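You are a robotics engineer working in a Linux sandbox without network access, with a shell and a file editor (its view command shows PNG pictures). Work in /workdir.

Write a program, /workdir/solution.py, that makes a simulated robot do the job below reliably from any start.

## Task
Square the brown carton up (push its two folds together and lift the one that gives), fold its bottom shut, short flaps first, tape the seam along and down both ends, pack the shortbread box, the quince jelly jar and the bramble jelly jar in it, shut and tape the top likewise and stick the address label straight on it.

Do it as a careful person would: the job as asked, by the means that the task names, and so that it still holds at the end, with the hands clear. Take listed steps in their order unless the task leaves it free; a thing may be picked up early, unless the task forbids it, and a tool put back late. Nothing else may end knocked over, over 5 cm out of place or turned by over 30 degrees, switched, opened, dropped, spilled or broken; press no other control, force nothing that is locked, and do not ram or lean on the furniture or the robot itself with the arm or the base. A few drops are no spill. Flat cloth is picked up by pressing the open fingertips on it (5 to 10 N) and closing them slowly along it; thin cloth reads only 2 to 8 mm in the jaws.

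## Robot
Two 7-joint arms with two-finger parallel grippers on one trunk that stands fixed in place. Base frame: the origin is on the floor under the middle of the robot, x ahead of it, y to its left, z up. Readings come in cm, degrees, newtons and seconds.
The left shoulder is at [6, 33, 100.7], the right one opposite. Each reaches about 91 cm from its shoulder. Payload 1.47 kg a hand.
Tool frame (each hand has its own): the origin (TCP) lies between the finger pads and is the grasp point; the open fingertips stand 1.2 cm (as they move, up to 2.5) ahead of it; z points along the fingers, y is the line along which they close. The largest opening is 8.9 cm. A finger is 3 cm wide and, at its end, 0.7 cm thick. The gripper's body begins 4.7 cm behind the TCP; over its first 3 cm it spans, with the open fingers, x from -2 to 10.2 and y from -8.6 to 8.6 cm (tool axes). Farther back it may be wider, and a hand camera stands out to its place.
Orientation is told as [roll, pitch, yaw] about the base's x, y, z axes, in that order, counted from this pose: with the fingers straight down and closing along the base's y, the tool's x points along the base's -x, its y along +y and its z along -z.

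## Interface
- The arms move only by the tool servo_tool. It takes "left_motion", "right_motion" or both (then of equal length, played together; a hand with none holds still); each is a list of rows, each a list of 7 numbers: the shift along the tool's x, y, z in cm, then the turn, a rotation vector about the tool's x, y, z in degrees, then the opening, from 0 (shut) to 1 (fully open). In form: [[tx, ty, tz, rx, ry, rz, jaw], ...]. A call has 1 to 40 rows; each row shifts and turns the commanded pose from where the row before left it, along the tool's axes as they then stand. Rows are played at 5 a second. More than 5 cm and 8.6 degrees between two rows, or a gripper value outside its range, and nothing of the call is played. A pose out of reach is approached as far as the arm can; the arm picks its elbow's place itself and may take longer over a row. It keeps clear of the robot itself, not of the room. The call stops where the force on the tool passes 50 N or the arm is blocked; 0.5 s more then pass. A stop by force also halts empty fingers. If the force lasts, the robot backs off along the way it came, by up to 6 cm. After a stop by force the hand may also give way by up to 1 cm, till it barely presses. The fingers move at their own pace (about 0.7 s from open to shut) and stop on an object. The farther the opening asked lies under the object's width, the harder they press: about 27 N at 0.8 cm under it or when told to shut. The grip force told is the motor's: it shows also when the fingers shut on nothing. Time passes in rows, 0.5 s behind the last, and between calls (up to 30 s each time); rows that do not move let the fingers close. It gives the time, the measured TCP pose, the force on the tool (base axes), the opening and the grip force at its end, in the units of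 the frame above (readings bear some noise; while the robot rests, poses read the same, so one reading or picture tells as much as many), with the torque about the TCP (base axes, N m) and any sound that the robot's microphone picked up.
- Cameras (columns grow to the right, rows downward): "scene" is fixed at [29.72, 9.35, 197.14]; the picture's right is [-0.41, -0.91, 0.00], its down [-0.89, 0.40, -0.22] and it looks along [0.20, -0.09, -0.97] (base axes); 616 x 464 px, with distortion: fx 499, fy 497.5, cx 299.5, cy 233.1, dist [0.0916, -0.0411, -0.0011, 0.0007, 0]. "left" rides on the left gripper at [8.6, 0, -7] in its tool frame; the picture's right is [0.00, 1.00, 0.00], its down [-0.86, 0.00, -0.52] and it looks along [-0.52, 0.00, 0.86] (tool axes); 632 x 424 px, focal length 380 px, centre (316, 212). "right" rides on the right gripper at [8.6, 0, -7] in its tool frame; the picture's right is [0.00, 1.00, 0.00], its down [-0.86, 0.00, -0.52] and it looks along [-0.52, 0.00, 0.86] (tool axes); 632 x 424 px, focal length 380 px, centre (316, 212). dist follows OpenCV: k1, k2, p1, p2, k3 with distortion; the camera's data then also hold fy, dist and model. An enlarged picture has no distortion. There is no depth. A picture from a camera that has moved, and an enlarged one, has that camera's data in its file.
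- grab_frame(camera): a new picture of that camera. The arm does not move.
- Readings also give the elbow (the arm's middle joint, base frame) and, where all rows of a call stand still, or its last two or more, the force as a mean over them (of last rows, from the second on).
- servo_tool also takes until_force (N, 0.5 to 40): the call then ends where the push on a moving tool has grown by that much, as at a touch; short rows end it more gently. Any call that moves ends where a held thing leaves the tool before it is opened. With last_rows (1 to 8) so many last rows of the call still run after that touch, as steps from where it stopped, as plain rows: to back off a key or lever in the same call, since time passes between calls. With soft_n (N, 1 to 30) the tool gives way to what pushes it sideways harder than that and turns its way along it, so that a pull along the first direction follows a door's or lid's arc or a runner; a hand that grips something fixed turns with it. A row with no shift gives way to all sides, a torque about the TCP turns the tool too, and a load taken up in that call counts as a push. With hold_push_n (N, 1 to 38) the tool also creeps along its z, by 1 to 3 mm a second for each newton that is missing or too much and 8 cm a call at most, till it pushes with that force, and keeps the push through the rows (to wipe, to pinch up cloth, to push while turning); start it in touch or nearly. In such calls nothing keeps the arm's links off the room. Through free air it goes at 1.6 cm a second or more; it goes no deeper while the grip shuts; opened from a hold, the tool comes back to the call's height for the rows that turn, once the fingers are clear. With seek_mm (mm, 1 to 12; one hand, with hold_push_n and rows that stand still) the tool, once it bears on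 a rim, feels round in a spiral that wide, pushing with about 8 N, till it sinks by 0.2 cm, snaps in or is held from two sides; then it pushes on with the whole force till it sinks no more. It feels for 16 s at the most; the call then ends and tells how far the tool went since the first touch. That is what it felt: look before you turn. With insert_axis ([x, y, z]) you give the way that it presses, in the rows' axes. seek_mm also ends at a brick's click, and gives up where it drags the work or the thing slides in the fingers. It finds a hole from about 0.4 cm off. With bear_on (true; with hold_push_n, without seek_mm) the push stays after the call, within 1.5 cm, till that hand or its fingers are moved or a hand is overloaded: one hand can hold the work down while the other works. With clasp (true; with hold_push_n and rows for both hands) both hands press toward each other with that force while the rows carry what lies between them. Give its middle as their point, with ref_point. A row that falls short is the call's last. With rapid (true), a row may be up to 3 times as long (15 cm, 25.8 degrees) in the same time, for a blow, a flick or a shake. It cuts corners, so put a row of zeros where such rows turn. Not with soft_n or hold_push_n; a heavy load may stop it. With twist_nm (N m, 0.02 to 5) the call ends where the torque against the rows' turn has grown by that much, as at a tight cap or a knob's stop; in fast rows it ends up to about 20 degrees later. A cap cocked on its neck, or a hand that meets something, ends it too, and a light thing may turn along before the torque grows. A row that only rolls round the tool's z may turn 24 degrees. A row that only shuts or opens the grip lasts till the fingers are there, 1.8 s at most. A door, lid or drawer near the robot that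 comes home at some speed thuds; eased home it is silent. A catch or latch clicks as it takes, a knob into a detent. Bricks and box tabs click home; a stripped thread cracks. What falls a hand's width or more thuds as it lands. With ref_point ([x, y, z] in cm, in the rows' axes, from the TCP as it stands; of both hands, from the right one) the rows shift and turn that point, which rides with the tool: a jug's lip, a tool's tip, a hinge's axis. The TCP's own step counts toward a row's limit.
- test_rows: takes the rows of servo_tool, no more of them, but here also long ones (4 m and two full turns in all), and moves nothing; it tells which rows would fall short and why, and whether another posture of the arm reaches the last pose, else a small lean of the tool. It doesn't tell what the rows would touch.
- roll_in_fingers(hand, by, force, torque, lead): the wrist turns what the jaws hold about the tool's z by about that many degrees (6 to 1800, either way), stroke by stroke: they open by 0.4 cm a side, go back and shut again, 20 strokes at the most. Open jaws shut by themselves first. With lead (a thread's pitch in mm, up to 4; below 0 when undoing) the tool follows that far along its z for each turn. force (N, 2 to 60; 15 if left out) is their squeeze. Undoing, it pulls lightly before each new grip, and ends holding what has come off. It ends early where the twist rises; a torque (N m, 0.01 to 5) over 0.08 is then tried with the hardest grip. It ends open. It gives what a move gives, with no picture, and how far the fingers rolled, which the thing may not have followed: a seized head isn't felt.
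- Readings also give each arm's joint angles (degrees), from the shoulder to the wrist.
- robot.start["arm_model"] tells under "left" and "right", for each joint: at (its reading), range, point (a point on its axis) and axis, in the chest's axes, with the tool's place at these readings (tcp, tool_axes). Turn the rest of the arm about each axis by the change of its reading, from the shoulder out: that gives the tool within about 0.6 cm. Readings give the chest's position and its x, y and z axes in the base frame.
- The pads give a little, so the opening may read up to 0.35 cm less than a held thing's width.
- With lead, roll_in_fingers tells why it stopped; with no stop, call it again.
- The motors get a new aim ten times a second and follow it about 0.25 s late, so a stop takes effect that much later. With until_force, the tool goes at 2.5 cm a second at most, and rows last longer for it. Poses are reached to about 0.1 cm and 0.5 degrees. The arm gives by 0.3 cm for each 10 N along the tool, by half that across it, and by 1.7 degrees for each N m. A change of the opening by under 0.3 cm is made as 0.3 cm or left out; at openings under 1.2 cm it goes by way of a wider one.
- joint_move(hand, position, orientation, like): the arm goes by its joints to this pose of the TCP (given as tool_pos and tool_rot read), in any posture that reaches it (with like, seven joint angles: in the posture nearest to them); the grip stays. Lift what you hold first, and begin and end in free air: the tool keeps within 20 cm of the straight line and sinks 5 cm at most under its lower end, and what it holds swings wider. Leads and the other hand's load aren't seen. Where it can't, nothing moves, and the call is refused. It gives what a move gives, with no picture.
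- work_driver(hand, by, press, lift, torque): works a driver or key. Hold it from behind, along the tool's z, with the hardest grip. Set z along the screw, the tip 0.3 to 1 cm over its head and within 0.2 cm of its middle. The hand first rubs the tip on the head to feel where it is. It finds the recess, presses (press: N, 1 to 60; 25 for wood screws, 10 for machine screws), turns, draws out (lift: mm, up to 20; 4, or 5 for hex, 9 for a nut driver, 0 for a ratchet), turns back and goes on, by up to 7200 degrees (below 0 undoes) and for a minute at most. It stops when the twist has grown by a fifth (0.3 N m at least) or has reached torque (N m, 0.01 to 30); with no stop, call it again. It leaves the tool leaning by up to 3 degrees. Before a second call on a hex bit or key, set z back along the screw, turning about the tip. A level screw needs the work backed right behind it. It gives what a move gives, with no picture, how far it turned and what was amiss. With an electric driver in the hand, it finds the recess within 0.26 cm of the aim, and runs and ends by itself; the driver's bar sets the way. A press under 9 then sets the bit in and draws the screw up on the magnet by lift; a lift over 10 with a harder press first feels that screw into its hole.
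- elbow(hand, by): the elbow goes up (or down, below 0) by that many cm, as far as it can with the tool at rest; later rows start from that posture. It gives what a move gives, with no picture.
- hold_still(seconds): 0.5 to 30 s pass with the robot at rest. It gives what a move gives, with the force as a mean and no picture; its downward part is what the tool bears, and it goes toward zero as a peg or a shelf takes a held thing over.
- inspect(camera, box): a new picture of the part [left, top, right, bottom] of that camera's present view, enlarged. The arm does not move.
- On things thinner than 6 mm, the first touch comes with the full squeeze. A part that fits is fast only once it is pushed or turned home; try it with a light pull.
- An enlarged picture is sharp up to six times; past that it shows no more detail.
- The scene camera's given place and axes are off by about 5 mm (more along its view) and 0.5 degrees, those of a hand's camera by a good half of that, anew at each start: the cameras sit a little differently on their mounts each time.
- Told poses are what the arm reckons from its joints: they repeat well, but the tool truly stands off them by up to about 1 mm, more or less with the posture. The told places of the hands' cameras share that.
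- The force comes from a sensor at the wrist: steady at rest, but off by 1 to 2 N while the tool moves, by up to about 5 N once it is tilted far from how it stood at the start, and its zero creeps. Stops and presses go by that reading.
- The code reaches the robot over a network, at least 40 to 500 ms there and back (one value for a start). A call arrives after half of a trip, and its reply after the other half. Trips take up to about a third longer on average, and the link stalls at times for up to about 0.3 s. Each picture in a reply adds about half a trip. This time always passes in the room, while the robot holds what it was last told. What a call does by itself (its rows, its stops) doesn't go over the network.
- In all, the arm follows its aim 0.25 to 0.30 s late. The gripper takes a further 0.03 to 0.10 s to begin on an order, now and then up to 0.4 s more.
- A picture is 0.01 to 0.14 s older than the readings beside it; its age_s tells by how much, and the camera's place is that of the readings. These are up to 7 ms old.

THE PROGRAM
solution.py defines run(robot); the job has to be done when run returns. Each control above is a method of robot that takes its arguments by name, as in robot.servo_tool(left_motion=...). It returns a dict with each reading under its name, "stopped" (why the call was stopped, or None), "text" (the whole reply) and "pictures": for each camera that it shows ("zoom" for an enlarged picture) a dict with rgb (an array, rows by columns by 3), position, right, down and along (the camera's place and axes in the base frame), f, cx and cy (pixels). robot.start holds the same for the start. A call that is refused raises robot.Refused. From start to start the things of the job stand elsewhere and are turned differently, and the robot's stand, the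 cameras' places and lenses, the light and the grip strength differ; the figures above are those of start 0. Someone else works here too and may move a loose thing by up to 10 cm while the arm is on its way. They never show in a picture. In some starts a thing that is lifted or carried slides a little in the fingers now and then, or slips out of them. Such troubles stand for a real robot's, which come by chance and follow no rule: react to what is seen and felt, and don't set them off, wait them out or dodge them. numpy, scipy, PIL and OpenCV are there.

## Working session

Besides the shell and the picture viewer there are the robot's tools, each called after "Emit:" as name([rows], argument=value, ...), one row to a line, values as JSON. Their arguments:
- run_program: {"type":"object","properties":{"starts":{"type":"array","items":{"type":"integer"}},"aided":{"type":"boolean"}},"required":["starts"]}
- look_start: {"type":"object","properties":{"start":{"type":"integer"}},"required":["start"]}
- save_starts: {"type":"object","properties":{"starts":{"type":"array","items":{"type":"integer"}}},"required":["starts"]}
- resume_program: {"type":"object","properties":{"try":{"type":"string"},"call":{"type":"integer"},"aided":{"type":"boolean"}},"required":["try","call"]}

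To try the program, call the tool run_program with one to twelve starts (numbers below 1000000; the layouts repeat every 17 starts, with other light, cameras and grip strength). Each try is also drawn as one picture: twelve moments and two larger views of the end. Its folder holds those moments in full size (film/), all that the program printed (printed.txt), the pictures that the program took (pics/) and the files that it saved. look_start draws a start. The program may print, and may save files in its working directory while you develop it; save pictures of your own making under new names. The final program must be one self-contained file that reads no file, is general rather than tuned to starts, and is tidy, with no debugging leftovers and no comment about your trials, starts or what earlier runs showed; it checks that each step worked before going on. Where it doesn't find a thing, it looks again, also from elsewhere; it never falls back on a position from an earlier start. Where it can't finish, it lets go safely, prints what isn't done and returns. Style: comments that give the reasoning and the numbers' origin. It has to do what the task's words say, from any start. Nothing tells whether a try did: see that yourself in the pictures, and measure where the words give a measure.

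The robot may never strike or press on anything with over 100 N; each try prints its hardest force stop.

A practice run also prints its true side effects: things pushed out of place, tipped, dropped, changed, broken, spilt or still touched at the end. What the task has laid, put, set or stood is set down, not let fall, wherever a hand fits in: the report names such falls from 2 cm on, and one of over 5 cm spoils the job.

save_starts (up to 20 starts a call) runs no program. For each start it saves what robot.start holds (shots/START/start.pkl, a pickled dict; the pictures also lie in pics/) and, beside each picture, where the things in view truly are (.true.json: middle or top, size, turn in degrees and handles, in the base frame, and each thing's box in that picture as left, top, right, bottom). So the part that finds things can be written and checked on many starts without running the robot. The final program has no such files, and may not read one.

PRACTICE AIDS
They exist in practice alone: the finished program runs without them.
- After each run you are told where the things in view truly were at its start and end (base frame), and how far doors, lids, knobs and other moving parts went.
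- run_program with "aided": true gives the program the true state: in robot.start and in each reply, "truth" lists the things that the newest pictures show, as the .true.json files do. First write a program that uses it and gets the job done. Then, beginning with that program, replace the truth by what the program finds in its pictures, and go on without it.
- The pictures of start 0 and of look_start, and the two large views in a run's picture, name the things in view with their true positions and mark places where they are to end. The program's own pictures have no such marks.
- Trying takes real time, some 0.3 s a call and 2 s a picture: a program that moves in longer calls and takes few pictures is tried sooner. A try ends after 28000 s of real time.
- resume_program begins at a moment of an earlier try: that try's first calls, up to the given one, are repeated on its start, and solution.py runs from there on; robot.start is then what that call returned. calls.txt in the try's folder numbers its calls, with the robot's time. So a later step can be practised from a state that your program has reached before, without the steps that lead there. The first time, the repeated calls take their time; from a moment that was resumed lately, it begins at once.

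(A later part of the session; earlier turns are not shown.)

```bash
cd /workdir; sed -n 401,850p src/p3_job.py
```

```text
        self.go_over(shifted(top, UP * 2))
        arms.approach(left=[shifted(top, UP)], step=1)
        arms.press("left", UP, 7, arms.force("left"))
        arms.shift("left", end - found.at, step=1)
        arms.shift("left", UP * 6)
        self.goods[good] = found._replace(at=end)

    def stand_up(self, good):
        """Takes a fallen jar by its body and stands it on a clear spot near the table's front edge.

        The hand leans over the lid by 15 degrees at first, and the other way by 66 at last, where it
        nearly touches the table. The jar rights itself from what is left of the quarter turn.
        """
        arms, lid = self.arms, self.goods[good].at
        view, = self.look(left=camera_at(lid + vec(-1, 0, 32), lid))
        if not self.see_good(good, [view], lid, 14) or good not in self.fallen:
            return
        lid, axis = self.goods[good].at, heading(self.goods[good].yaw)
        sides = np.array([[lid + axis * s * side + UP * good.radius for s in np.linspace(1.5, 5, 15)] for side in (1, -1)])
        bare = view.sample(view.masks["table"], view.project(sides)).sum(1)
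        axis *= 1 if bare[0] > bare[1] else -1  # from the base to the lid, beyond which the table shows
        held = 3.2  # the fingers take it that far from its base
        grasp, _ = leant("left", Pose(lid - axis * (5.5 - held) + UP * 3.3, frame(-UP * cosd(15) - axis * sind(15), axis), 0.9))
        self.mark_free(good)
        spot, _ = self.parking_spot(good, WORK_X - 2)
        yaw = 180 + bearing(spot - SHOULDER["left"])
        end = Pose(spot + UP * (held + 0.5), rpy(0, 66, yaw))
        self.take(good, grasp, 2 * good.radius, grasp)
        arms.go("left", within_reach("left", shifted(grasp, UP * 20)))
        arms.travel("left", Pose(end.at + UP * 22, rpy(0, 0, yaw)))
        arms.go("left", shifted(end, UP * 12), shifted(end, UP * 2), step=2)
        arms.go("left", shifted(end, -UP), step=0.3, touch=3)
        arms.carrying = None
        arms.grip("left", 0.9)
        arms.shift("left", UP * 20, step=2)
        self.goods[good] = self.goods[good]._replace(at=spot)

    def take(self, good, grasp, width, rest):
        """Grips the good at grasp. Should it have to go back, the hand sets it down at rest."""
        arms = self.arms
        self.go_over(grasp)
        arms.go("left", within_reach("left", shifted(grasp, -grasp.axes[:, 2] * 7)))
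        arms.approach(left=[grasp], step=1)
        arms.grip("left", (width - 1.6) / STROKE)
        if abs(arms.width("left") - width) > 0.9:  # a box on its side is 0.5 narrower
            arms.grip("left", 1)
            raise Setback(f"the fingers missed the {good.name}")

        def put_back():
            way = [shifted(pose, UP * max(0, self.table + 26 - pose.at[2])) for pose in (arms.aim["left"], rest)]
            arms.go("left", *[within_reach("left", pose) for pose in (*way, shifted(rest, UP * 2))], step=3)
            self.set_down(good, rest)
        arms.carrying, self.put_back = "left", put_back

    def pick(self, good):
        """Grips the good. Returns the hand's pose there, turned so that the good hangs upright."""
        grasp, axes = self.grasp_pose(good)
        start = Pose(grasp.at, axes)
        self.take(good, grasp, good.width, start)
        return start

    def set_down(self, good, pose, rise=9):
        """Lowers the good until it stands, lets go and lifts the hand."""
        self.arms.go("left", shifted(pose, -UP * 0.8), step=0.3, touch=3)
        self.arms.carrying = None
        self.arms.grip("left", (good.width + 1) / STROKE)
        self.arms.go("left", within_reach("left", shifted(self.arms.aim["left"], UP * rise)), step=2)

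    def slot(self, good):
        along, across = carton_axes(self.carton.yaw)
        return self.carton.at + along * good.slot[0] + across * good.slot[1] + UP * 2 * BOARD

    def is_packed(self, good):
        """Whether the good's colour shows in the carton's mouth, on a patch of 3 square cm at least."""
        view, = self.look(left=camera_at(self.carton.at + vec(-4, 2, 44), self.carton.at))
        mouth = block((0, 0, 2 * SHUT_END), (LENGTH, WIDTH, 0)) @ turn(UP, self.carton.yaw).T + self.carton.at
        pixels = np.sum(silhouette(view.size, [view.project(mouth)]) & view.masks[good.shape.colour])
        return pixels * (40 / view.focal) ** 2 > 3

    def pack(self, good):
        """Lowers the good into its slot.

        The hand is nearly as wide as the carton is long, so the slots lie near the middle. Its
        camera stays outside the nearest long flap, and its lean keeps its body inside that flap.
        """
        arms = self.arms
        self.see_carton(standing(SHUT_END))
        if good not in self.goods:
            self.search_good(good)
        self.make_graspable(good)
        if self.extra_lean(good, self.goods[good].at) > 1:
            self.park(good)
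        start = self.pick(good)
        first, last = bearing(start.axes[:, 0]) + 180, self.carton.yaw + 90 + good.slot[2]
        end = Pose(self.slot(good) + UP * (start.at[2] - self.table), rpy(0, good.lean, last))
        clear = UP * (SHUT_END + OPEN_END + 2)  # over the standing flaps
        inward = (self.carton.at - self.slot(good)) * vec(0.5, 0.5, 0)
        between = Pose((start.at + end.at) / 2 + clear, rpy(0, good.lean, (first + last) / 2))
        way = shifted(start, UP * 3), shifted(start, clear), between, shifted(end, clear + inward)
        arms.go("left", *[within_reach("left", pose) for pose in way], step=3, swing=7)
        along, across = carton_axes(self.carton.yaw)
        for outward, aside in ((0, 0), (0.6, 0.4), (0.6, -0.4)):  # should it land on another good
            target = shifted(end, along * math.copysign(outward, good.slot[0]) + across * aside)
            arms.go("left", shifted(target, UP * 11 + inward), shifted(target, UP * 8), shifted(target, UP * 1.2),
                    step=1, touch=5)
            if arms.aim["left"].at[2] < target.at[2] + 2:
                self.set_down(good, target, rise=20)
                del self.goods[good]
                return
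            arms.shift("left", UP * 4, step=2)
        arms.go("left", shifted(end, clear + inward), between, step=3)
        raise Setback(f"the {good.name} does not go into its place")

    # ------------------------------------------------------------ squaring the carton

    def flat_is_placed(self):
        self.see_carton(FLAT)
        goal = vec(WORK_X, self.work_y(32.5))
        return flat_distance(self.carton.at, goal) < 1.5 and abs(self.carton.yaw - CROSSWISE) < 7

    def place_flat(self):
        """Slides the flat carton, under the fingertips of both hands, to where they reach its folds."""
        arms, yaw = self.arms, self.carton.yaw
        start = self.carton.at + heading(yaw) * WIDTH / 2
        end = vec(WORK_X, self.work_y(32.5) - WIDTH / 2, self.table)

        def touch(hand, share, up, lean):
            side = -10 if hand == "left" else 10
            point = start + (end - start) * share + heading(yaw + (CROSSWISE - yaw) * share) * side
            outward = heading(bearing(start - SHOULDER[hand]))
            axes = frame(outward * sind(lean) - UP * cosd(lean), outward)
            return tips_at(point + UP * (2 * BOARD + up) + axes[:, 0] * HALF_FINGER, axes, 0)
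        # The hands lean toward their shoulders as far as their reach needs.
        leans = {hand: min(range(25, 51, 5), key=lambda lean: sum(
            beyond_reach(hand, touch(hand, share, 0, lean)) for share in (0, 1))) for hand in HANDS}

        def station(share, up):
            return {hand: within_reach(hand, touch(hand, share, up, leans[hand])) for hand in HANDS}
        arms.move(**together([station(0, 18), station(0, 9)]))
        arms.approach(**together([station(0, 1)]), step=1)
        depth = {hand: arms.press(hand, UP, 8, arms.force(hand)) - 1 for hand in HANDS}
        way = together([station(share, 0) for share in np.linspace(0, 1, 5)])
        arms.move(**{hand: [shifted(pose, -UP * depth[hand]) for pose in way[hand]] for hand in HANDS}, step=2)
        arms.move(**together([station(1, 16)]))

    def calibrate(self):
        """Sees the flat carton from three sides with each camera, and corrects the cameras' mounts."""
        middle = self.carton.at + heading(self.carton.yaw) * WIDTH / 2
        views = list(self.views)
        for back, aside, height, spin in ((9, 22, 42, 75), (12, 14, 40, -25)):
            views += self.look(**{hand: camera_at(middle + vec(-back, aside * side, height), middle + vec(-1, 4 * side, 0),
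                                                  heading(-spin * side)) for hand, side in zip(HANDS, (1, -1))})
        found = fit(views, FLAT, self.table, vec(*self.carton.at[:2], self.carton.yaw), list(self.mounts.values()))
        if found.match < GOOD_MATCH:  # the carton has been moved meanwhile
            for mount in self.mounts.values():
                mount[:] = 0
            raise Setback("the pictures of the flat carton do not agree")
        self.carton = found

    def square(self):
        """Pushes the two folds together and lifts the right one, which gives.

        The left fingertips brace the left fold. The creases spring back by 45 degrees, so the
        right hand leans the carton on, past square, as far as the creases go.
        """
        arms, origin = self.arms, self.carton.at
        along, across = carton_axes(self.carton.yaw)
        give = 0.103  # cm that each arm yields sideways to one newton, at this reach
        first, left_fold = self.carton.form[0], -LENGTH / 2
        slide = 10 if first < 10 else 0  # it is let slide to the right, to keep the left hand off the goods

        def brace(s, tilt=6, z=0.0):
            axes = frame(along * sind(tilt) - UP * cosd(tilt), -along)
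            corner = origin + along * s + UP * (z + 2 * HALF_FINGER * sind(tilt) - 0.05)
            return tips_at(corner + axes[:, 0] * HALF_FINGER, axes, 0.5)

        def lifter(s, z, tilt=13, gap=6):
            """The right hand with the pad of its outer finger at s and z."""
            axes = frame(-along * sind(tilt) - UP * cosd(tilt), across)
            pad = origin + along * s + UP * z
            return tips_at(pad - (along * cosd(tilt) - UP * sind(tilt)) * gap / 2, axes, gap / STROKE)

        def astride(skew, slid, push, down, tilt, gap=3.5):
            """The right hand astride the lifted fold: one fingertip on each wall."""
            r = WIDTH - gap * sind(tilt) / sind(skew) * min(1, (skew - 16) / 45)
            return lifter(slid + LENGTH / 2 + r * cosd(skew) + BOARD * sind(skew) - push,
                          2 * BOARD + r * sind(skew) - down, tilt, gap)

        def station(skew, slack=0.0, up=0.0):
            """Both hands at that skew. The push that it takes falls as the walls rise."""
            force, slid, tilt, gap = (np.interp(skew, (25, 35, 45, 65, 85), column) for column in (
                (17, 12, 10, 8, 6), vec(0, 0.1, 0.3, 0.7, 1) * slide, (14, 18, 22, 28, 30), (6, 5.5, 5, 4, 3.5)))
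            push = -slack or force * give
            lean = max(6, skew - 64)  # the brace leans away from the rising wall
            rise = 2 * HALF_FINGER * sind(lean) * cosd(skew) / sind(skew) if skew > 60 else 0
            return {"left": brace(slid + left_fold + push + rise - 0.3 * sind(skew), lean, up),
                    "right": astride(skew, slid, push, -up, tilt, gap)}

        def flat_station(angle, push, up=0.0):
            return {"left": brace(left_fold + push, z=up),
                    "right": lifter(LENGTH / 2 + WIDTH * cosd(angle) - push, 2 * BOARD + WIDTH * sind(angle) + up)}

        if first < 10:
            arms.move(**together([flat_station(0, -1, up) for up in (16, 9)]))
            arms.approach(**together([flat_station(0, -1, 1.2)]), step=1)
            arms.move(**together([flat_station(0, -1, 0.05)]), step=0.6)
            push = 26 * give  # the pad has to carry the fold by friction alone at first
            arms.move(**together([flat_station(0, push)]), step=0.6)
            arms.move(**together([flat_station(angle, push) for angle in (8, 16)]), step=0.5)
        else:  # an earlier attempt has left it half open
            arms.move(**together([station(first, 2, up) for up in (18, 9)]))
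            arms.approach(**together([station(first, 2, 1.2)]), step=1)
            arms.move(**together([station(first, 1.5, 0.05)]), step=0.6)
        # The jaws lag behind the arms, so each stretch is a call of its own.
        for stretch in ((25, 35, 45, 55, 65), (75, 85, 92)):
            if stretch[-1] > first:
                arms.move(**together([station(skew) for skew in stretch if skew > first]), step=1.2)
        # From here the right hand alone holds the carton, by pressing it onto the table.
        arms.go("right", astride(92, slide, 0.6, 1.3, 30), step=0.6)
        arms.go("left", brace(slide - 11.8, 28), brace(slide - 14, 28, 3), brace(slide - 17, 10, 20), step=2)
        arms.go("left", Pose(vec(45, origin[1] + 24, self.table + 28), rpy(0, 0, 180)))
        for last in (107, 122, 137):
            arms.go("right", *[astride(a, slide, 0.5, np.interp(a, (92, 115, 148), (1.3, 0.7, 0.4)), min(30, 90 - a / 2))
                               for a in (last - 10, last - 5, last)], step=1)
        arms.go("right", *[astride(a, slide, 0, 0, min(30, 90 - a / 2)) for a in (128, 117, 105, 92)],
                astride(88, slide, -2, -4, 30), astride(88, slide, -4, -12, 20), step=1.5)
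        self.carton = self.carton._replace(at=origin + along * slide)

    # ------------------------------------------------------------ turning and moving the carton

    def tumble(self, goal, ahead, below):
        """Clasps the short walls and turns the carton's near side up.

        ahead and below are how far it reaches from the walls' middle, away from the robot and down.
        """
        arms, yaw = self.arms, self.carton.yaw
        along, across = carton_axes(yaw)
        offset, toe, pitch, squeeze = 1.5, 45, 65, 0.9  # the offset keeps the hands clear of the table
        start = self.carton.at + UP * (below + offset) - across * offset
        if below == SIDE:  # on its side it may still lean
            start += along * (below + offset) * cosd(self.carton.form[0])
        end = vec(*goal, self.table + ahead + offset - 0.1)
        arms.move(**together([clasp(start + UP * 16 - across * 3, yaw, 4, 30, toe), clasp(start + UP * 8, yaw, 3, pitch, toe)]))
        arms.approach(**together([clasp(start, yaw, 2, pitch, toe)]), step=1)
        self.squeeze(clasp(start, yaw, -squeeze, pitch, toe))
        stations = []
        for s in np.linspace(0, 1, 7):  # the lowest corner stays 1.2 cm above the table
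            height = self.table + (below + offset) * cosd(90 * s) + (ahead + offset) * sind(90 * s) + 1.2
            stations.append(clasp(vec(*(start + (end - start) * s)[:2], height), yaw + (CROSSWISE - yaw) * s,
                                  -squeeze, pitch - 90 * s, toe))
        self.carton = self.carton._replace(at=vec(*goal, self.table))
        arms.move(**together(stations + [clasp(end, CROSSWISE, -squeeze, pitch - 90, toe)]), step=1.5)
        arms.move(**together([clasp(end, CROSSWISE, 1, pitch - 90, toe)]), step=0.7)
        arms.move(**together([clasp(end, CROSSWISE, 3, pitch - 90, toe), clasp(end + UP * 16, CROSSWISE, 5, 0, toe)]))

    def squeeze(self, poses):
        """Closes the clasp, and checks that both hands feel the carton between them."""
        arms = self.arms
        before = {hand: arms.force(hand) for hand in HANDS}
        arms.move(**together([poses]), step=0.8)
        apart = unit(poses["left"].at - poses["right"].at)
        felt = [(arms.force(hand) - before[hand]) @ apart * side for hand, side in zip(HANDS, (1, -1))]
        if not 2 < np.mean(felt) < 22:
            arms.move(**{hand: [shifted(poses[hand], apart * side * 4)] for hand, side in zip(HANDS, (1, -1))}, step=1)
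            raise Setback("the hands did not get hold of the carton")

    def turn_over(self, before, after, ahead, below):
        def goal():
            return WORK_X + 1, self.work_y(31)  # it settles a little toward the robot
        self.achieve(lambda: self.see_carton(before, after) == 1, lambda: self.tumble(goal(), ahead, below))

    def bring(self, stances, place=None, yaw=CROSSWISE):
        """Has the carton, which is in one of these upright stances, stand at that place and yaw."""
        goal = vec(WORK_X, self.work_y(31), self.table) if place is None else place

        def there():
            self.see_carton(*stances)
            return flat_distance(self.carton.at, goal) < 2.5 and abs(self.carton.yaw - yaw) < 5
        self.achieve(there, lambda: self.carry(goal, yaw, stances[0].level + 0.8))

    def carry(self, goal, yaw, height):
        arms, start, first = self.arms, self.carton.at + UP * height, self.carton.yaw
        end, squeeze = goal + UP * height, 0.7

        def shortfall(leans):
            return sum(beyond_reach("right", shifted(clasp(middle, yaw, 3, *leans)["right"], X * 2))
                       for middle, yaw in ((start, first), (end, yaw)))
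        # The carton's right end is the far one. A flatter, straighter hand reaches farther there.
        leans = min([((15, pitch), (40, toe)) for pitch, toe in ((50, 35), (55, 28), (62, 22))], key=shortfall)

        def station(middle, yaw, gap):
            return {hand: within_reach(hand, pose) for hand, pose in clasp(middle, yaw, gap, *leans).items()}
        arms.move(**together([station(start + UP * 18, first, 4), station(start + UP * 10, first, 3)]))
        arms.approach(**together([station(start + UP * 3, first, 2.5), station(start, first, 1.5)]), step=1)
        self.squeeze(station(start, first, -squeeze))
        self.carton = self.carton._replace(at=goal)
        arms.move(**together([station(start + (end - start) * s + UP, first + (yaw - first) * s, -squeeze)
                              for s in np.linspace(0, 1, 6)] + [station(end - UP * 0.1, yaw, -squeeze)]), step=1.5)
        arms.move(**together([station(end, yaw, 1)]), step=0.7)
        arms.move(**together([station(end, yaw, 2.5), station(end + UP * 18, yaw, 4)]))

    # ------------------------------------------------------------ folding the flaps

    def at_mouth(self, foot):
        """Gives points by their place outward from the middle, across and up from the short flaps' creases."""
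        along, across = carton_axes(self.carton.yaw)
        middle = self.carton.at + UP * (foot + SHORT_WALL / 2)
        outward = {"left": -along, "right": along}
        return outward, across, lambda hand, out, x, z: middle + outward[hand] * out + across * x + UP * z

    def fold_short_flaps(self, foot):
        """Pushes both short flaps in, past level, which takes most of the spring out of their creases."""
        outward, across, point = self.at_mouth(foot)

        def poke(angle, r, up=0.0):
            """Both hands' shut fingertips on the flaps at that angle, r from the creases."""
            off = BOARD + 0.65 * abs(cosd(angle + 20))  # the board, and half the fingertips
            s, z = LENGTH / 2 - r * sind(angle) + off * cosd(angle), r * cosd(angle) + off * sind(angle) + up
            return {hand: tips_at(point(hand, s, 0, z), frame(-UP * cosd(20) - out * sind(20), across), 0)
                    for hand, out in outward.items()}
        self.arms.move(**together([poke(-30, 6, 12), poke(-30, 6, 6)]))
        self.arms.approach(**together([poke(-25, 6)]), step=1)
        # The fingertips slide toward the creases, so that their friction holds the carton down.
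        self.arms.move(**together([poke(angle, r) for angle, r in ((-5, 5.5), (15, 4.9), (30, 4.5), (45, 4.2), (60, 4.0),
                                                                   (80, 3.9), (100, 3.9), (110, 3.9))]), step=0.8)
        self.arms.move(**together([poke(110, 3.9, 6), poke(-20, 6, 6), poke(-30, 6, 12)]), step=1.5)

    def fold_long_flaps(self, foot):
        """Folds the far and then the near long flap over the short ones.

        A long flap jams on a short one that has sprung up. So each hand comes in from its end
        with the jaws spread, holds its short flap down with one finger, and closes the other
        finger over the long flap. The two hands' sideways pushes cancel.
        """
        arms = self.arms
        outward, across, point = self.at_mouth(foot)

        def span(hand, near, far, down):
            """The hand with the lower inner corners of its fingertips at near and far."""
            under = np.cross(unit(far - near), outward[hand])
            under *= -np.sign(under[2])
            axes = frame(under * cosd(66) - outward[hand] * sind(66), under)  # flatter, the camera meets the wall
            jaw = min(1, np.linalg.norm(far - near) / STROKE)
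            return tips_at((near + far) / 2 - axes[:, 0] * HALF_FINGER - UP * down, axes, jaw)

        def on_flap(angle, r):
            """Across and up, for a point outside the far flap, r from its crease."""
            return (WIDTH / 2 - r * sind(angle) + BOARD * cosd(angle), 0.4 + r * cosd(angle) + BOARD * sind(angle))

        def spread(hand, out, z, down=0.0, roll=8):
            near = point(hand, out, -1.1, z)
            return span(hand, near, near + (across * cosd(roll) + UP * sind(roll)) * STROKE, down)

        def far_flap(hand, angle, r, z=-0.4, down=1.5):
            return span(hand, point(hand, 8.5, -1.1, z), point(hand, 8.5, *on_flap(angle, r)), down)

        def near_flap(hand, angle, r, down=2.0, out=8, room=0):
            x, z = on_flap(angle, r)
            return span(hand, point(hand, out, -x - room, z), point(hand, out, 1.3 - room, 0.85), down)

        def both(pose, *stations):
            return {hand: [pose(hand, *station) for station in stations] for hand in HANDS}

        arms.move(**both(spread, (17, 12), (16, 6)))
        arms.approach(**both(spread, (15, 2.6), (8.5, 2.6)), step=1)
        arms.move(**both(spread, (8.5, -0.4, 1.5, 12)), step=0.8)
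        # The jaws lag behind the arms, so each stretch is a call of its own.
        for stretch in ([(-15, 2.3), (0, 2.5), (15, 3.0), (30, 3.4)], [(45, 3.6), (60, 3.5)],
                        [(75, 3.4), (88, 3.4)], [(90, 3.4, 1.6, 1)]):
            arms.move(**both(far_flap, *stretch), step=0.5, swing=3)
        for hand in HANDS:  # one hand at a time changes its hold; the other keeps the far flap down
            here = arms.aim[hand]
            arms.go(hand, shifted(here, UP * 2.5), shifted(here, UP * 2.5 + outward[hand] * 6))
            arms.go(hand, *[near_flap(hand, -25, 2.4, -1, 14, 1.5)] * 3)
            arms.go(hand, near_flap(hand, -25, 2.4, -1, 8, 1.5), step=2)
            arms.go(hand, near_flap(hand, -25, 2.4, -0.5), near_flap(hand, -22, 2.4), step=0.5)
        for stretch in ([(0, 3.2), (15, 3.9), (30, 4.3)], [(45, 4.3), (60, 4.0)], [(75, 3.6), (90, 3.3)]):
            arms.move(**both(near_flap, *stretch), step=0.5, swing=3)
        arms.move(**{hand: [shifted(arms.aim[hand], UP * z + outward[hand] * s) for z, s in ((3, 0), (5, 1), (7, 7), (16, 9))]
                     for hand in HANDS}, step=1.5)

    def flaps_in(self, foot):
        """Whether the near, right, far and left flap are folded in, by the outline that agrees best."""
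        self.see_carton(*flap_stances(foot))
        seen = self.carton

        def match(flap, angle):
            form = seen.form.copy()
            form[flap] = angle
            return agreement(self.views, standing(foot), placed(standing(foot), self.table, *seen.at[:2], seen.yaw, *form))
        return [max((-10, 0, 10, 35, 50, 70, 90), key=lambda angle: match(flap, angle)) > 30 for flap in (1, 2, 3, 4)]

    def fold_shut(self, foot):
        def in_place(fold):
            self.bring(flap_stances(foot))
            fold(foot)
        self.achieve(lambda: all(self.flaps_in(foot)[1::2]), lambda: in_place(self.fold_short_flaps))
        self.achieve(lambda: all(self.flaps_in(foot)), lambda: in_place(self.fold_long_flaps))

    # ------------------------------------------------------------ the tape gun

    def find_gun(self):
        """Brings the right hand over the gun and finds it from there, until it stays where it was seen."""
        for _ in range(4):
            before = self.gun
            way, joints = gun_way(before, before)
            self.arms.travel("right", shifted(way[0], UP * 20 + way[0].axes[:, 0] * 4, 1), joints)
            found = find([self.picture("right")], GUN, self.table, before.at, before.yaw, 14, 40)
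            if found.match > GOOD_MATCH:
                self.gun = found
            else:
                self.search_gun()
            if self.gun_astray():
                self.fetch_gun()
                raise Setback("the tape gun is out of its lane")
            if self.gun is found and flat_distance(found.at, before.at) < 2 and abs(wrap(found.yaw - before.yaw)) < 10:
                return
        raise Setback("the tape gun does not stay in its place")

    def search_gun(self):
        """Finds the gun however it has fallen, first from afar and then from near, and has it lie flat.

        Its steel plate hides a part of it from most sides, so even a true fit matches poorly.
        """
        def best(views, guess, radius):
            return max((find(views, stance, self.table, guess, radius=radius) for stance in GUN_STANCES),
                       key=lambda found: found.match)
        for views in self.overviews("tape gun", "right"):
            gun = best(views, vec(WORK_X + 8, views[0].eye[1]), 40)
            if gun.match > 0.15:
                views = [self.look(right=camera_at(gun.at + vec(-9, y, 38), gun.at + UP * 5))[0] for y in (-9, 7)]
                gun = best(views, gun.at, 12)
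                if gun.match > 0.3:
                    break
        if abs(gun.form[0]) > 45:
            self.lay_gun_flat(gun)
        else:
            self.gun = gun._replace(at=gun.at - turn(UP, gun.yaw)[:, :2] @ HUB[:2])

    def lane_place(self, yaw):
        """Where a gun at that yaw is brought. It is turned the shorter way, so its handle may end at the back."""
        home = self.gun_home or self.gun
        offset = vec(-2.5, 0, 0) if cosd(yaw - home.yaw) > 0 else vec(13.5, 3.5, 0)  # both are within reach
        return home._replace(at=home.at + offset, yaw=yaw + wrap(home.yaw - yaw, 180))

    def lay_gun_flat(self, gun):
        """Takes a gun that stands on its edge by its roll, and sets it down in its lane, tilted onto its plate.

        It topples from a tilt of 25 degrees on; its pitch then becomes a turn.
        """
```

```bash
cd /workdir; sed -n 851,1310p src/p3_job.py
```

```text
        arms, (roll, pitch, height) = self.arms, gun.form
        side, held, tilt = np.sign(roll), UP * (height + 2.5), 38
        place = self.lane_place(gun.yaw + side * pitch)
        yaw = place.yaw - side * pitch
        plate = heading(yaw + side * 90)
        # It topples about this edge, and follows the withdrawing fingers a little.
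        edge = place.at + turn(UP, place.yaw)[:, :2] @ HUB[:2] - plate * (height + 2.5)
        grasp, _ = leant("right", Pose(gun.at + held, frame(-UP, -heading(gun.yaw)), 1))  # the camera over the handle
        tipped = turn(np.cross(UP, plate), tilt)
        end = Pose(edge + tipped @ (held - plate * 2.5), tipped @ turn(UP, yaw - gun.yaw) @ grasp.axes)

        def lay():
            way = [pose._replace(at=vec(*pose.at[:2], grasp.at[2] + 9)) for pose in (arms.aim["right"], end)]
            arms.go("right", *[within_reach("right", pose) for pose in (*way, shifted(end, UP * 3))], step=2, swing=6)
            arms.go("right", shifted(end, -UP * 2), step=0.4, touch=4)
            arms.carrying, self.gun = None, place
            arms.grip("right", 0.8)
            arms.shift("right", -end.axes[:, 2] * 7, step=1)
            arms.go("right", within_reach("right", shifted(arms.aim["right"], UP * 16)))
        arms.travel("right", shifted(grasp, UP * 22))
        arms.go("right", within_reach("right", shifted(grasp, -grasp.axes[:, 2] * 10)))
        arms.go("right", grasp, step=0.7, touch=4)  # as deep as the plate lets the fingers go
        arms.grip("right", 0)
        if abs(arms.width("right") - 5.7) > 0.9:
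            arms.grip("right", 1)
            raise Setback("the fingers missed the tape roll")
        arms.carrying, self.put_back = "right", lay
        lay()

    def gun_astray(self):
        """Whether it has fallen beyond upright reach, or too near the carton or the label for the hand."""
        gun, home = self.gun, self.gun_home
        if not home:
            return False
        ends = gun.at, gun.at + heading(gun.yaw) * GUN_LENGTH
        off_lane = any(abs(y - home.at[1] - 2.5) > (10 if x > 76 else 5.5) for x, y, _ in ends)  # both end at x 74
        return off_lane or beyond_reach("right", gun_way(gun, home)[0][0]) > 1

    def fetch_gun(self):
        """Slides the gun into its lane under two fingertips on its hub, where its weight is."""
        arms, gun = self.arms, self.gun
        start = gun.at + turn(UP, gun.yaw) @ HUB
        view, = self.look(right=camera_at(start + vec(-8, -4, 30), start))
        gun = find([view], GUN, self.table, gun.at, gun.yaw, 8, 30)
        self.gun = self.lane_place(gun.yaw)
        start, end = (place.at + turn(UP, place.yaw) @ HUB for place in (gun, self.gun))
        spin = self.gun.yaw - gun.yaw
        # Friction turns it only while it slides, by about 3 degrees a cm, so it is jogged to and fro.
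        spots = [start] + [end + vec(-3, -4, 0), end] * (1 + int(abs(spin) / 25))

        def station(k, up):
            """The hand leans away from the carton."""
            axes = rpy(0, -10, 180 + bearing(start - self.carton.at) + spin * k / (len(spots) - 1))
            return leant("right", tips_at(spots[k] + UP * up - axes[:, 0] * HALF_FINGER, axes, 0.55))[0]
        arms.travel("right", station(0, 20))
        arms.approach(right=[station(0, 8), station(0, 1)], step=1)
        depth = arms.press("right", UP, 14, arms.force("right")) - 1
        arms.go("right", *[station(k, -depth) for k in range(len(spots))], step=1, swing=4)
        arms.go("right", within_reach("right", shifted(arms.aim["right"], UP * 20)))

    def pick_gun(self):
        """Takes the gun and turns it round. It stays low over the table until the carton is held."""
        arms = self.arms
        self.find_gun()
        self.gun_home = self.gun_home or self.gun
        way = gun_way(self.gun, self.gun_home)[0]
        arms.go("right", within_reach("right", shifted(way[0], UP * 7)))
        arms.approach(right=way[:1], step=1)
        arms.grip("right", 0)
        if abs(arms.width("right") - 2.0) > 0.6:
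            arms.grip("right", 0.6)
            raise Setback("the fingers missed the gun's handle")
        arms.carrying, self.put_back = "right", self.return_gun
        self.handle = self.see_handle()
        arms.go("right", *way[1:-2], step=3)
        self.held_gun()

    def held_gun(self):
        """How the gun sits in the fingers: the tool's axes in the gun's, and the roller's place.

        It is nose heavy and may swivel; the hand can make up for a few degrees of that.
        """
        slope, depth, tail = self.see_handle()
        swivel, sunk = slope - self.handle[0], depth - self.handle[1]
        if not -7.5 < swivel < 3 or abs(sunk) > 0.9:
            raise Setback("the tape gun sits askew in the fingers")
        return turn(Y, swivel if abs(swivel) > 1.5 else 0), ROLLER - X * (TAIL - tail)  # less is within the error

    def see_handle(self):
        """The held handle's slope and depth in the tool's frame, and the place of its tail along x.

        Its width in each row of the picture tells how far away it is there.
        """
        view = self.picture("right")
        _, patches = cv2.connectedComponents(view.masks["red"].astype(np.uint8))
        widths = (view.masks["red"] & (patches == patches[int(view.centre[1]), int(view.centre[0])])).sum(1)
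        rays = CAMERA_AXES[2] + CAMERA_AXES[1] * (np.arange(len(widths))[:, None] - view.centre[1]) / view.focal
        top = min(np.argmax(widths > 30), 200)
        rows = np.arange(top + 70, 300)  # between its rounded tail and the fingers
        x, _, z = (CAMERA_AT + rays[rows] * HANDLE_WIDTH * view.focal / np.maximum(1, widths[rows, None])).T
        slope, depth = np.polyfit(x, z, 1)
        if np.std(z - slope * x) > 0.1:
            raise Setback("the gun's handle is not in the fingers as it should be")
        tail = CAMERA_AT + rays[top] * (1.2 - CAMERA_AT[2]) / rays[top, 2]  # its lower edge is 1.2 ahead of the TCP
        return math.degrees(math.atan(slope)), depth, tail[0] if top else TAIL

    def return_gun(self):
        """Lays the gun down where it was first taken up, from wherever the hand is."""
        arms, here = self.arms, self.arms.aim["right"]
        way = gun_way(self.gun_home, self.gun_home)[0]
        if flat_distance(here.at, way[-1].at) > 15 and here.axes[2, 2] > -0.5:  # it is at the carton
            high = max(here.at[2], self.table + 42)
            arms.go("right", *[pose._replace(at=vec(*pose.at[:2], high)) for pose in (here, way[-1])], swing=6)
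        else:
            way = way[:1 + np.argmax([np.trace(pose.axes.T @ here.axes) + 1e-3 * k for k, pose in enumerate(way)])]
        arms.go("right", *way[:0:-1], step=3)
        arms.go("right", shifted(way[0], -UP * 0.5), step=0.3, touch=5)
        arms.carrying = None
        arms.grip("right", 0.6)
        arms.shift("right", UP * 22)
        arms.ready("right")
        self.gun = self.gun_home

    def run_tape(self, foot):
        """Rolls the tape up the right end, along the seam and down the left end, and cuts it.

        The tape takes where the roller presses with over 4 N. The left hand holds the carton all
        the while: ahead of the roller at first, then behind it.
        """
        arms = self.arms
        top = self.carton.at + UP * (foot + SHUT_END)
        ahead = -heading(self.carton.yaw)
        wall = END + ROLLER_RADIUS
        place = vec(0, 0, 0)  # the roller's aim: along the seam, above the top, and the gun's lean

        def gun_at(s, z, lean):
            barrel, side = ahead * sind(lean) - UP * cosd(lean), np.cross(UP, ahead)
            axes = frame(-side, -barrel)
            # At the first end the wrist hangs low; skewing the gun lifts it over the label's stand.
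            low = self.table + 21 - (top + UP * z - axes @ roller)[2]
            if lean > 0 and low > 0:
                axes = turn(ahead, math.degrees(math.asin(low / WRIST))) @ axes
            return Pose(top + ahead * s + UP * z - axes @ roller, axes @ swivel)

        def roll(*stations, step=0.7, swing=3):
            arms.go("right", *[gun_at(*station) for station in stations], step=step, swing=swing)
            place[:] = stations[-1]

        def bear(normal, force, stiffness):
            gone = arms.press("right", ahead * normal[0] + UP * normal[1], force, zero, stiffness)
            place[:2] -= vec(*normal) * gone

        def get_past(normal, *wider):
            """The roller may catch on the flaps' ends at an edge, and then has to go round it wider."""
            for _ in range(3):
                if (arms.force("right") - zero) @ normal > 3.5:
                    roll(place + wider)

        def hold(pose, force):
            arms.go("left", within_reach("left", shifted(pose, UP * 12)), shifted(pose, UP * 5))
            arms.go("left", shifted(pose, UP * 1.5), step=1)
            arms.go("left", shifted(pose, -UP * 0.3), step=0.7)
            arms.press("left", UP, force, left_zero)
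            arms.shift("left", (arms.force("left") - left_zero) * vec(0.08, 0.08, 0))  # eases the sideways push
            arms.press("left", UP, force, left_zero)

        # The spread fingertips come down on both long flaps at once.
        axes = frame(-UP * cosd(40) - ahead * sind(40), ahead)
        first_hold = tips_at(top + ahead * 9 - axes[:, 0] * HALF_FINGER, axes, 0.5)
        arms.travel("left", shifted(first_hold, UP * 16))
        left_zero = arms.force("left")
        hold(first_hold, 15)
        arms.go("right", *gun_way(self.gun_home, self.gun_home)[0][-2:], step=3)
        swivel, roller = self.held_gun()

        # A steep lean keeps the wall's push from prying the jaws open; the roll must clear the table.
        lean = 60 if foot > SHUT_END else 52
        roll((-wall - 6, 0, 35), step=3, swing=6)
        roll((-wall - 2.5, -TAPE_DOWN, lean), step=2)
        roll((-wall - 0.8, -TAPE_DOWN, lean))
        zero = arms.force("right")
        arms.heard.clear()
        bear((-1, 0), 6.5, 12)
        roll((place[0], -2.4, lean))
        bear((-1, 0), 6.5, 12)
        here = arms.measured("right")
        error = (here.at + here.axes @ swivel.T @ roller - top) @ ahead + wall
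        roll((place[0], -0.8, lean))
        if "rip" not in arms.heard:
            raise Setback("the tape did not take")
        # The push tips the carton, whose near end rises by up to 0.7 cm.
        roll((error - 11.6, 0.1, lean), (error - 11.3, 1, lean - 5), (error - 10.5, 1.6, lean - 10), step=0.4)
        get_past(-ahead, 0, 0.6, 0)
        roll((error - 10, place[1] - 0.3, 0))
        for s in (-10, -4, 2):
            if s > -10:
                roll((s, place[1], -9), step=1)  # at this lean the push passes through the grip
            bear((0, 1), 9, 20)

        # The tape now holds the flaps. The left hand makes way, and comes back over the gun.
        here = arms.aim["left"]
        aside = Pose(vec(52, top[1] + 50, self.table + 38), rpy(0, 20, 180))
        arms.go("left", shifted(here, UP * 4), shifted(here, UP * 8 + ahead * 4), aside)
        bear((0, 1), 9, 20)
        roll((9, place[1], -9), step=1)
        roll((9, place[1] + 0.25, -40), (9, place[1] + 0.1, -70))
        # Wide, where the walls bear the push, and steep, to leave the gun room for the cut.
        axes = frame(-UP * cosd(10) - ahead * sind(10), -ahead)
        second_hold = tips_at(top - ahead * 2 + axes[:, 0] * HALF_FINGER, axes, 1)
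        above_hold = within_reach("left", shifted(second_hold, UP * 14))
        crossing = Pose(vec(58, top[1] + 20, self.table + 46), turn(np.cross(UP, ahead), 8) @ axes, 1)
        try:
            arms.go("left", crossing, above_hold)
            arms.raise_elbow("left")
            left_zero = arms.force("left")
            hold(second_hold, 18)
            bear((0, 1), 5.5, 8)
            roll((error + 10.2, place[1], -70))
            roll((error + 11.3, 1.1, -72), (error + 12.4, 0.5, -80), (error + 12.6, -1.6, -80), step=0.5)
            get_past(UP, 0.7, 0, 0)
            bear((1, 0), 6, 12)
            for z in (-2.6, 0.6 - TAPE_DOWN):  # the level gun sags by the rest
                roll((place[0], z, -80))
                bear((1, 0), 6, 12)
            # Raising the handle brings the blade against the carton.
            end, before = place[0], len(arms.heard)
            for lean in (-55, -45, -40, -35):
                roll((end + 0.3, z, lean))
                if "snap" in arms.heard[before:]:
                    break
            # The handle sinks to let the left hand by; farther out, the right wrist meets the left shoulder.
            roll((end + 1.5, z, -45), (end + 1.5, z, -62), step=1.5, swing=6)
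        finally:  # the arms are crossed: come what may, the left hand leaves the way it came
            crossed = arms.aim["left"].at[1] < crossing.at[1] - 8
            arms.go("left", *([above_hold, crossing] if crossed else []), aside)
        roll((end + 2, z, -45), (end + 2, 5, -30), (end - 4, 10, -10), step=3, swing=6)

    def tape_holds(self, foot):
        """Whether tape covers the whole seam, on both flaps, and runs 3 cm down both ends."""
        along, across = carton_axes(self.carton.yaw)
        top = self.carton.at + UP * (foot + SHUT_END)
        ends = {"left": -along, "right": along}
        views = self.look(**{hand: camera_at(top + out * 25 - across * 12 + UP * 25, top + out * 4 - across * 2)
                             for hand, out in ends.items()})

        def taped(view, places, offsets):
            """Tape is more orange than card by 0.7 to 1.1; glare may halve that."""
            orange = view.red - view.blue
            strip, card = (view.sample(orange, view.project(np.array([[p + across * x for x in xs] for p in places])))
                           for xs in (offsets, (-5.3, 5.3)))
            return strip - card.min(1, keepdims=True) > 0.35

        seam = [top + along * s for s in np.linspace(-9.5, 9.5, 20)]
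        covered = np.any([taped(view, seam, (-0.8, 0.8)) for view in views], 0).mean()
        down = [taped(view, [top + out * END - UP * z for z in (1, 2, 3)], (-1, 0, 1)).any(1).all()
                for view, out in zip(views, ends.values())]
        return covered > 0.9 and all(down)

    def gun_is_home(self):
        if not self.gun_home:
            return True
        self.find_gun()
        self.arms.ready("right")
        return flat_distance(self.gun.at, self.gun_home.at) < 3 and abs(wrap(self.gun.yaw - self.gun_home.yaw)) < 12

    def tape(self, foot):
        """The seam is set square to the right arm, which then reaches both its ends alike."""
        y = self.work_y(27.5)  # room for the gun to be turned round
        place = vec(WORK_X + max(0, y - 7) * 0.4, y, self.table)  # keeps the right wrist 21 cm from the left shoulder
        stances = standing(foot, 86, 50, 50), standing(foot, 90, 90, 90, 3)

        def get_ready():
            self.fold_shut(foot)  # in case a flap has come up since
            self.bring(stances, place, bearing(place - SHOULDER["right"]) - 90)
            self.pick_gun()

        def action():
            self.attempt(get_ready, tries=8)
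            self.run_tape(foot)
            self.return_gun()

        def done():
            self.achieve(self.gun_is_home, lambda: (self.pick_gun(), self.return_gun()))
            self.bring(stances)
            return self.tape_holds(foot)
        self.achieve(done, action, tries=5)

    # ------------------------------------------------------------ the label

    def take_label(self):
        """Pinches the label's free end, on the near side of its stand, and lifts it off."""
        arms, at = self.arms, self.label.at
        views = self.look(right=camera_at(vec(min(at[0] - 8, 58), at[1], self.table + 34), at + UP * 4))
        self.label = self.search(LABEL, "label", "right", views)
        outward = bearing(self.label.at - SHOULDER["right"])
        yaw = outward + wrap(self.label.yaw - outward, 180)
        middle = self.label.at + UP * (self.label.form[0] + 0.2)

        def at_stand(back, up, jaw=0.25):
            return pinch(middle - heading(yaw) * back + UP * up, yaw, 20, jaw)

        def put_back():
            arms.go("right", at_stand(0, 18), at_stand(0, 6), swing=6)
            arms.go("right", at_stand(0, 0.3), step=0.7, touch=5)
            self.let_go_label(at_stand(3, 0.4), at_stand(8, 6))
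        arms.travel("right", at_stand(6, 15), (outward - 10, 30, 0, 110, 0, -20, 90))
        arms.go("right", at_stand(6, 3), at_stand(6, 3))
        arms.approach(right=[at_stand(2.5, 0.4), at_stand(0, 0)], step=1)
        arms.grip("right", 0)
        arms.carrying, self.put_back = "right", put_back
        arms.go("right", at_stand(0, 6), at_stand(0, 18), step=1.5)

    def let_go_label(self, *way_out):
        """The jaws open only a little, or the lower finger would lift the label off again."""
        self.arms.carrying = None
        self.arms.grip("right", 0.15)
        self.arms.go("right", *[pose._replace(jaw=0.15) for pose in way_out], step=0.7)

    def label_place(self):
        """The middle of the near top flap, and the yaw along it toward the left."""
        return self.carton.at + UP * 2 * SHUT_END - carton_axes(self.carton.yaw)[1] * WIDTH / 4, self.carton.yaw + 180

    def label_view(self):
        """The left hand's pose for a look from over the label's place, out of the right hand's way."""
        middle, yaw = self.label_place()
        return camera_at(middle + heading(yaw) * 6 + UP * 31, middle + X * 2, -heading(yaw))

    def lay_label(self):
        """Lays the label on the near top flap, after a look at how it hangs in the fingers."""
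        arms = self.arms
        middle, yaw = self.label_place()
        arms.go("right", pinch(vec(56, (middle[1] + self.label.at[1]) / 2, self.table + 26), 50, 25))
        arms.travel("left", self.label_view())
        for _ in range(3):
            hover, hover_yaw = middle + UP * 8, yaw
            arms.go("right", pinch(hover + UP * 3, yaw, 25), pinch(hover, yaw, 25), swing=6)
            view = self.picture("left")
            carton = find([view], SEALED, self.table, self.carton.at, self.carton.yaw, 14, 40)
            if carton.match < GOOD_MATCH:
                raise Setback("the carton is no longer where it was")
            self.carton = carton
            middle, yaw = self.label_place()
            if flat_distance(middle, hover) < 2:
                break
        held = find([view], label_at(hover[2] - self.table - PINCHED * sind(35), 35, 0.5), self.table, hover, hover_yaw, 6, 30)
        if held.match < 0.2:  # the upper finger hides a fifth of it, which halves the match
            raise Setback("the label is not in the fingers")
        skew = wrap(held.yaw - hover_yaw)
        middle = middle - heading(yaw + 90) * ((held.at - hover) @ heading(hover_yaw + 90) - PINCHED * sind(skew))

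        def on_top(ahead, up, tilt):
            return pinch(middle + heading(yaw) * ahead + UP * up, yaw - skew, tilt)
        way_out = on_top(-3, 2.6, 35), on_top(-8, 5, 35), on_top(-12, 11, 35)
        self.put_back = lambda: self.let_go_label(*way_out)
        # The hanging end touches first and sticks; the hand then sinks on an arc round it.
        arms.go("right", on_top(1.3, 7, 25), on_top(1.3, 5.4, 25), step=1)
        arms.go("right", on_top(1.2, 4.4, 25), on_top(0.7, 3.1, 25), on_top(0.2, 1.6, 35), step=0.5)
        self.dab(middle, yaw, [(4, 0)])
        self.let_go_label(*way_out)
        arms.go("right", on_top(-18, 16, 35))
        self.dab(middle, yaw, [(s, side) for s in (4.2, 2.1, 0, -2.1, -4.2) for side in (-1.2, 1.2)])
        arms.shift("left", UP * 14)

    def dab(self, middle, yaw, spots):
        """Presses the left fingertips on these spots of the label; a wipe would drag the carton along."""
        arms, along, across = self.arms, heading(yaw), heading(yaw - 90)
        for s, side in spots:
            down = tips_at(middle + along * s + across * side, frame(-UP * cosd(25) - along * sind(25), across), 0)
            if arms.aim["left"].at[2] > down.at[2] + 10:
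                arms.go("left", shifted(down, along * 4 + UP * 14), shifted(down, UP * 6))
            arms.go("left", shifted(arms.aim["left"], UP * 2), shifted(down, UP * 1.5), step=1.5)
            zero = arms.force("left")
            arms.go("left", down, step=0.7)
            arms.press("left", UP, 8, zero)

    def label_sticks(self):
        """Whether the label is on the carton. Once there it cannot be taken off, so it has to be straight."""
        self.see_carton(SEALED)
        view, = self.look(left=self.label_view())
        middle, yaw = self.label_place()
        found = find([view] + self.views, label_at(2 * SHUT_END), self.table, middle, yaw, 12)
        if found.match > GOOD_MATCH and abs(wrap(found.yaw - yaw, 180)) > 6:
            raise Failed("the label sticks askew")
        return found.match > GOOD_MATCH

    def stick_label(self):
        def action():
            self.bring([SEALED])
            self.take_label()
            self.lay_label()
        self.achieve(self.label_sticks, action)

    # ------------------------------------------------------------ all of it

    def prepare(self):
        self.attempt(self.survey)
        self.attempt(self.feel_table)
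        self.make_room()

    def square_up(self):
        def lay_out():
            self.achieve(self.flat_is_placed, self.place_flat, tries=4)

        def first_look():
            lay_out()
            self.calibrate()

        def action():
            if self.carton.form[0] < 10:
                lay_out()
            self.square()

        def squared():
            self.see_carton(FLAT, lying(45, 20), SQUARED)
            return self.carton.form[0] > 72  # the clasp and the short flaps do the rest
        self.attempt(first_look)
        self.achieve(squared, action, tries=4)

    def fold_bottom(self):
        self.turn_over(SQUARED, standing(OPEN_END), OPEN_END, SIDE)
        self.fold_shut(OPEN_END)

    def stand_upright(self):
        on_side = lying(90, 1, far_shut=True)
        self.turn_over(standing(OPEN_END, 90, 90, 90, 3), on_side, SIDE, OPEN_END)
        self.turn_over(on_side, standing(SHUT_END), SHUT_END, SIDE)

    def pack_all(self):
        self.stand_upright()
        for good in GOODS:
            self.achieve(lambda: self.is_packed(good), lambda: self.pack(good), tries=4)
            self.goods.pop(good, None)

    def steps(self):
        return [("finding the things", self.prepare),
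                ("squaring the carton", self.square_up),
                ("folding the bottom", self.fold_bottom),
                ("taping the bottom", lambda: self.tape(OPEN_END)),
                ("packing", self.pack_all),
                ("folding the top", lambda: self.fold_shut(SHUT_END)),
                ("taping the top", lambda: self.tape(SHUT_END)),
                ("sticking the label on", self.stick_label)]


def run(robot):
    job = Job(robot)
    steps = job.steps()
    for number, (_, step) in enumerate(steps):
        try:
            step()
        except (Failed, Setback) as trouble:
            job.withdraw()
            print(f"Stopped, since {trouble}. Not done: {', '.join(name for name, _ in steps[number:])}.")
            return
    job.withdraw()
    print("The carton is packed, taped and labelled.")
```

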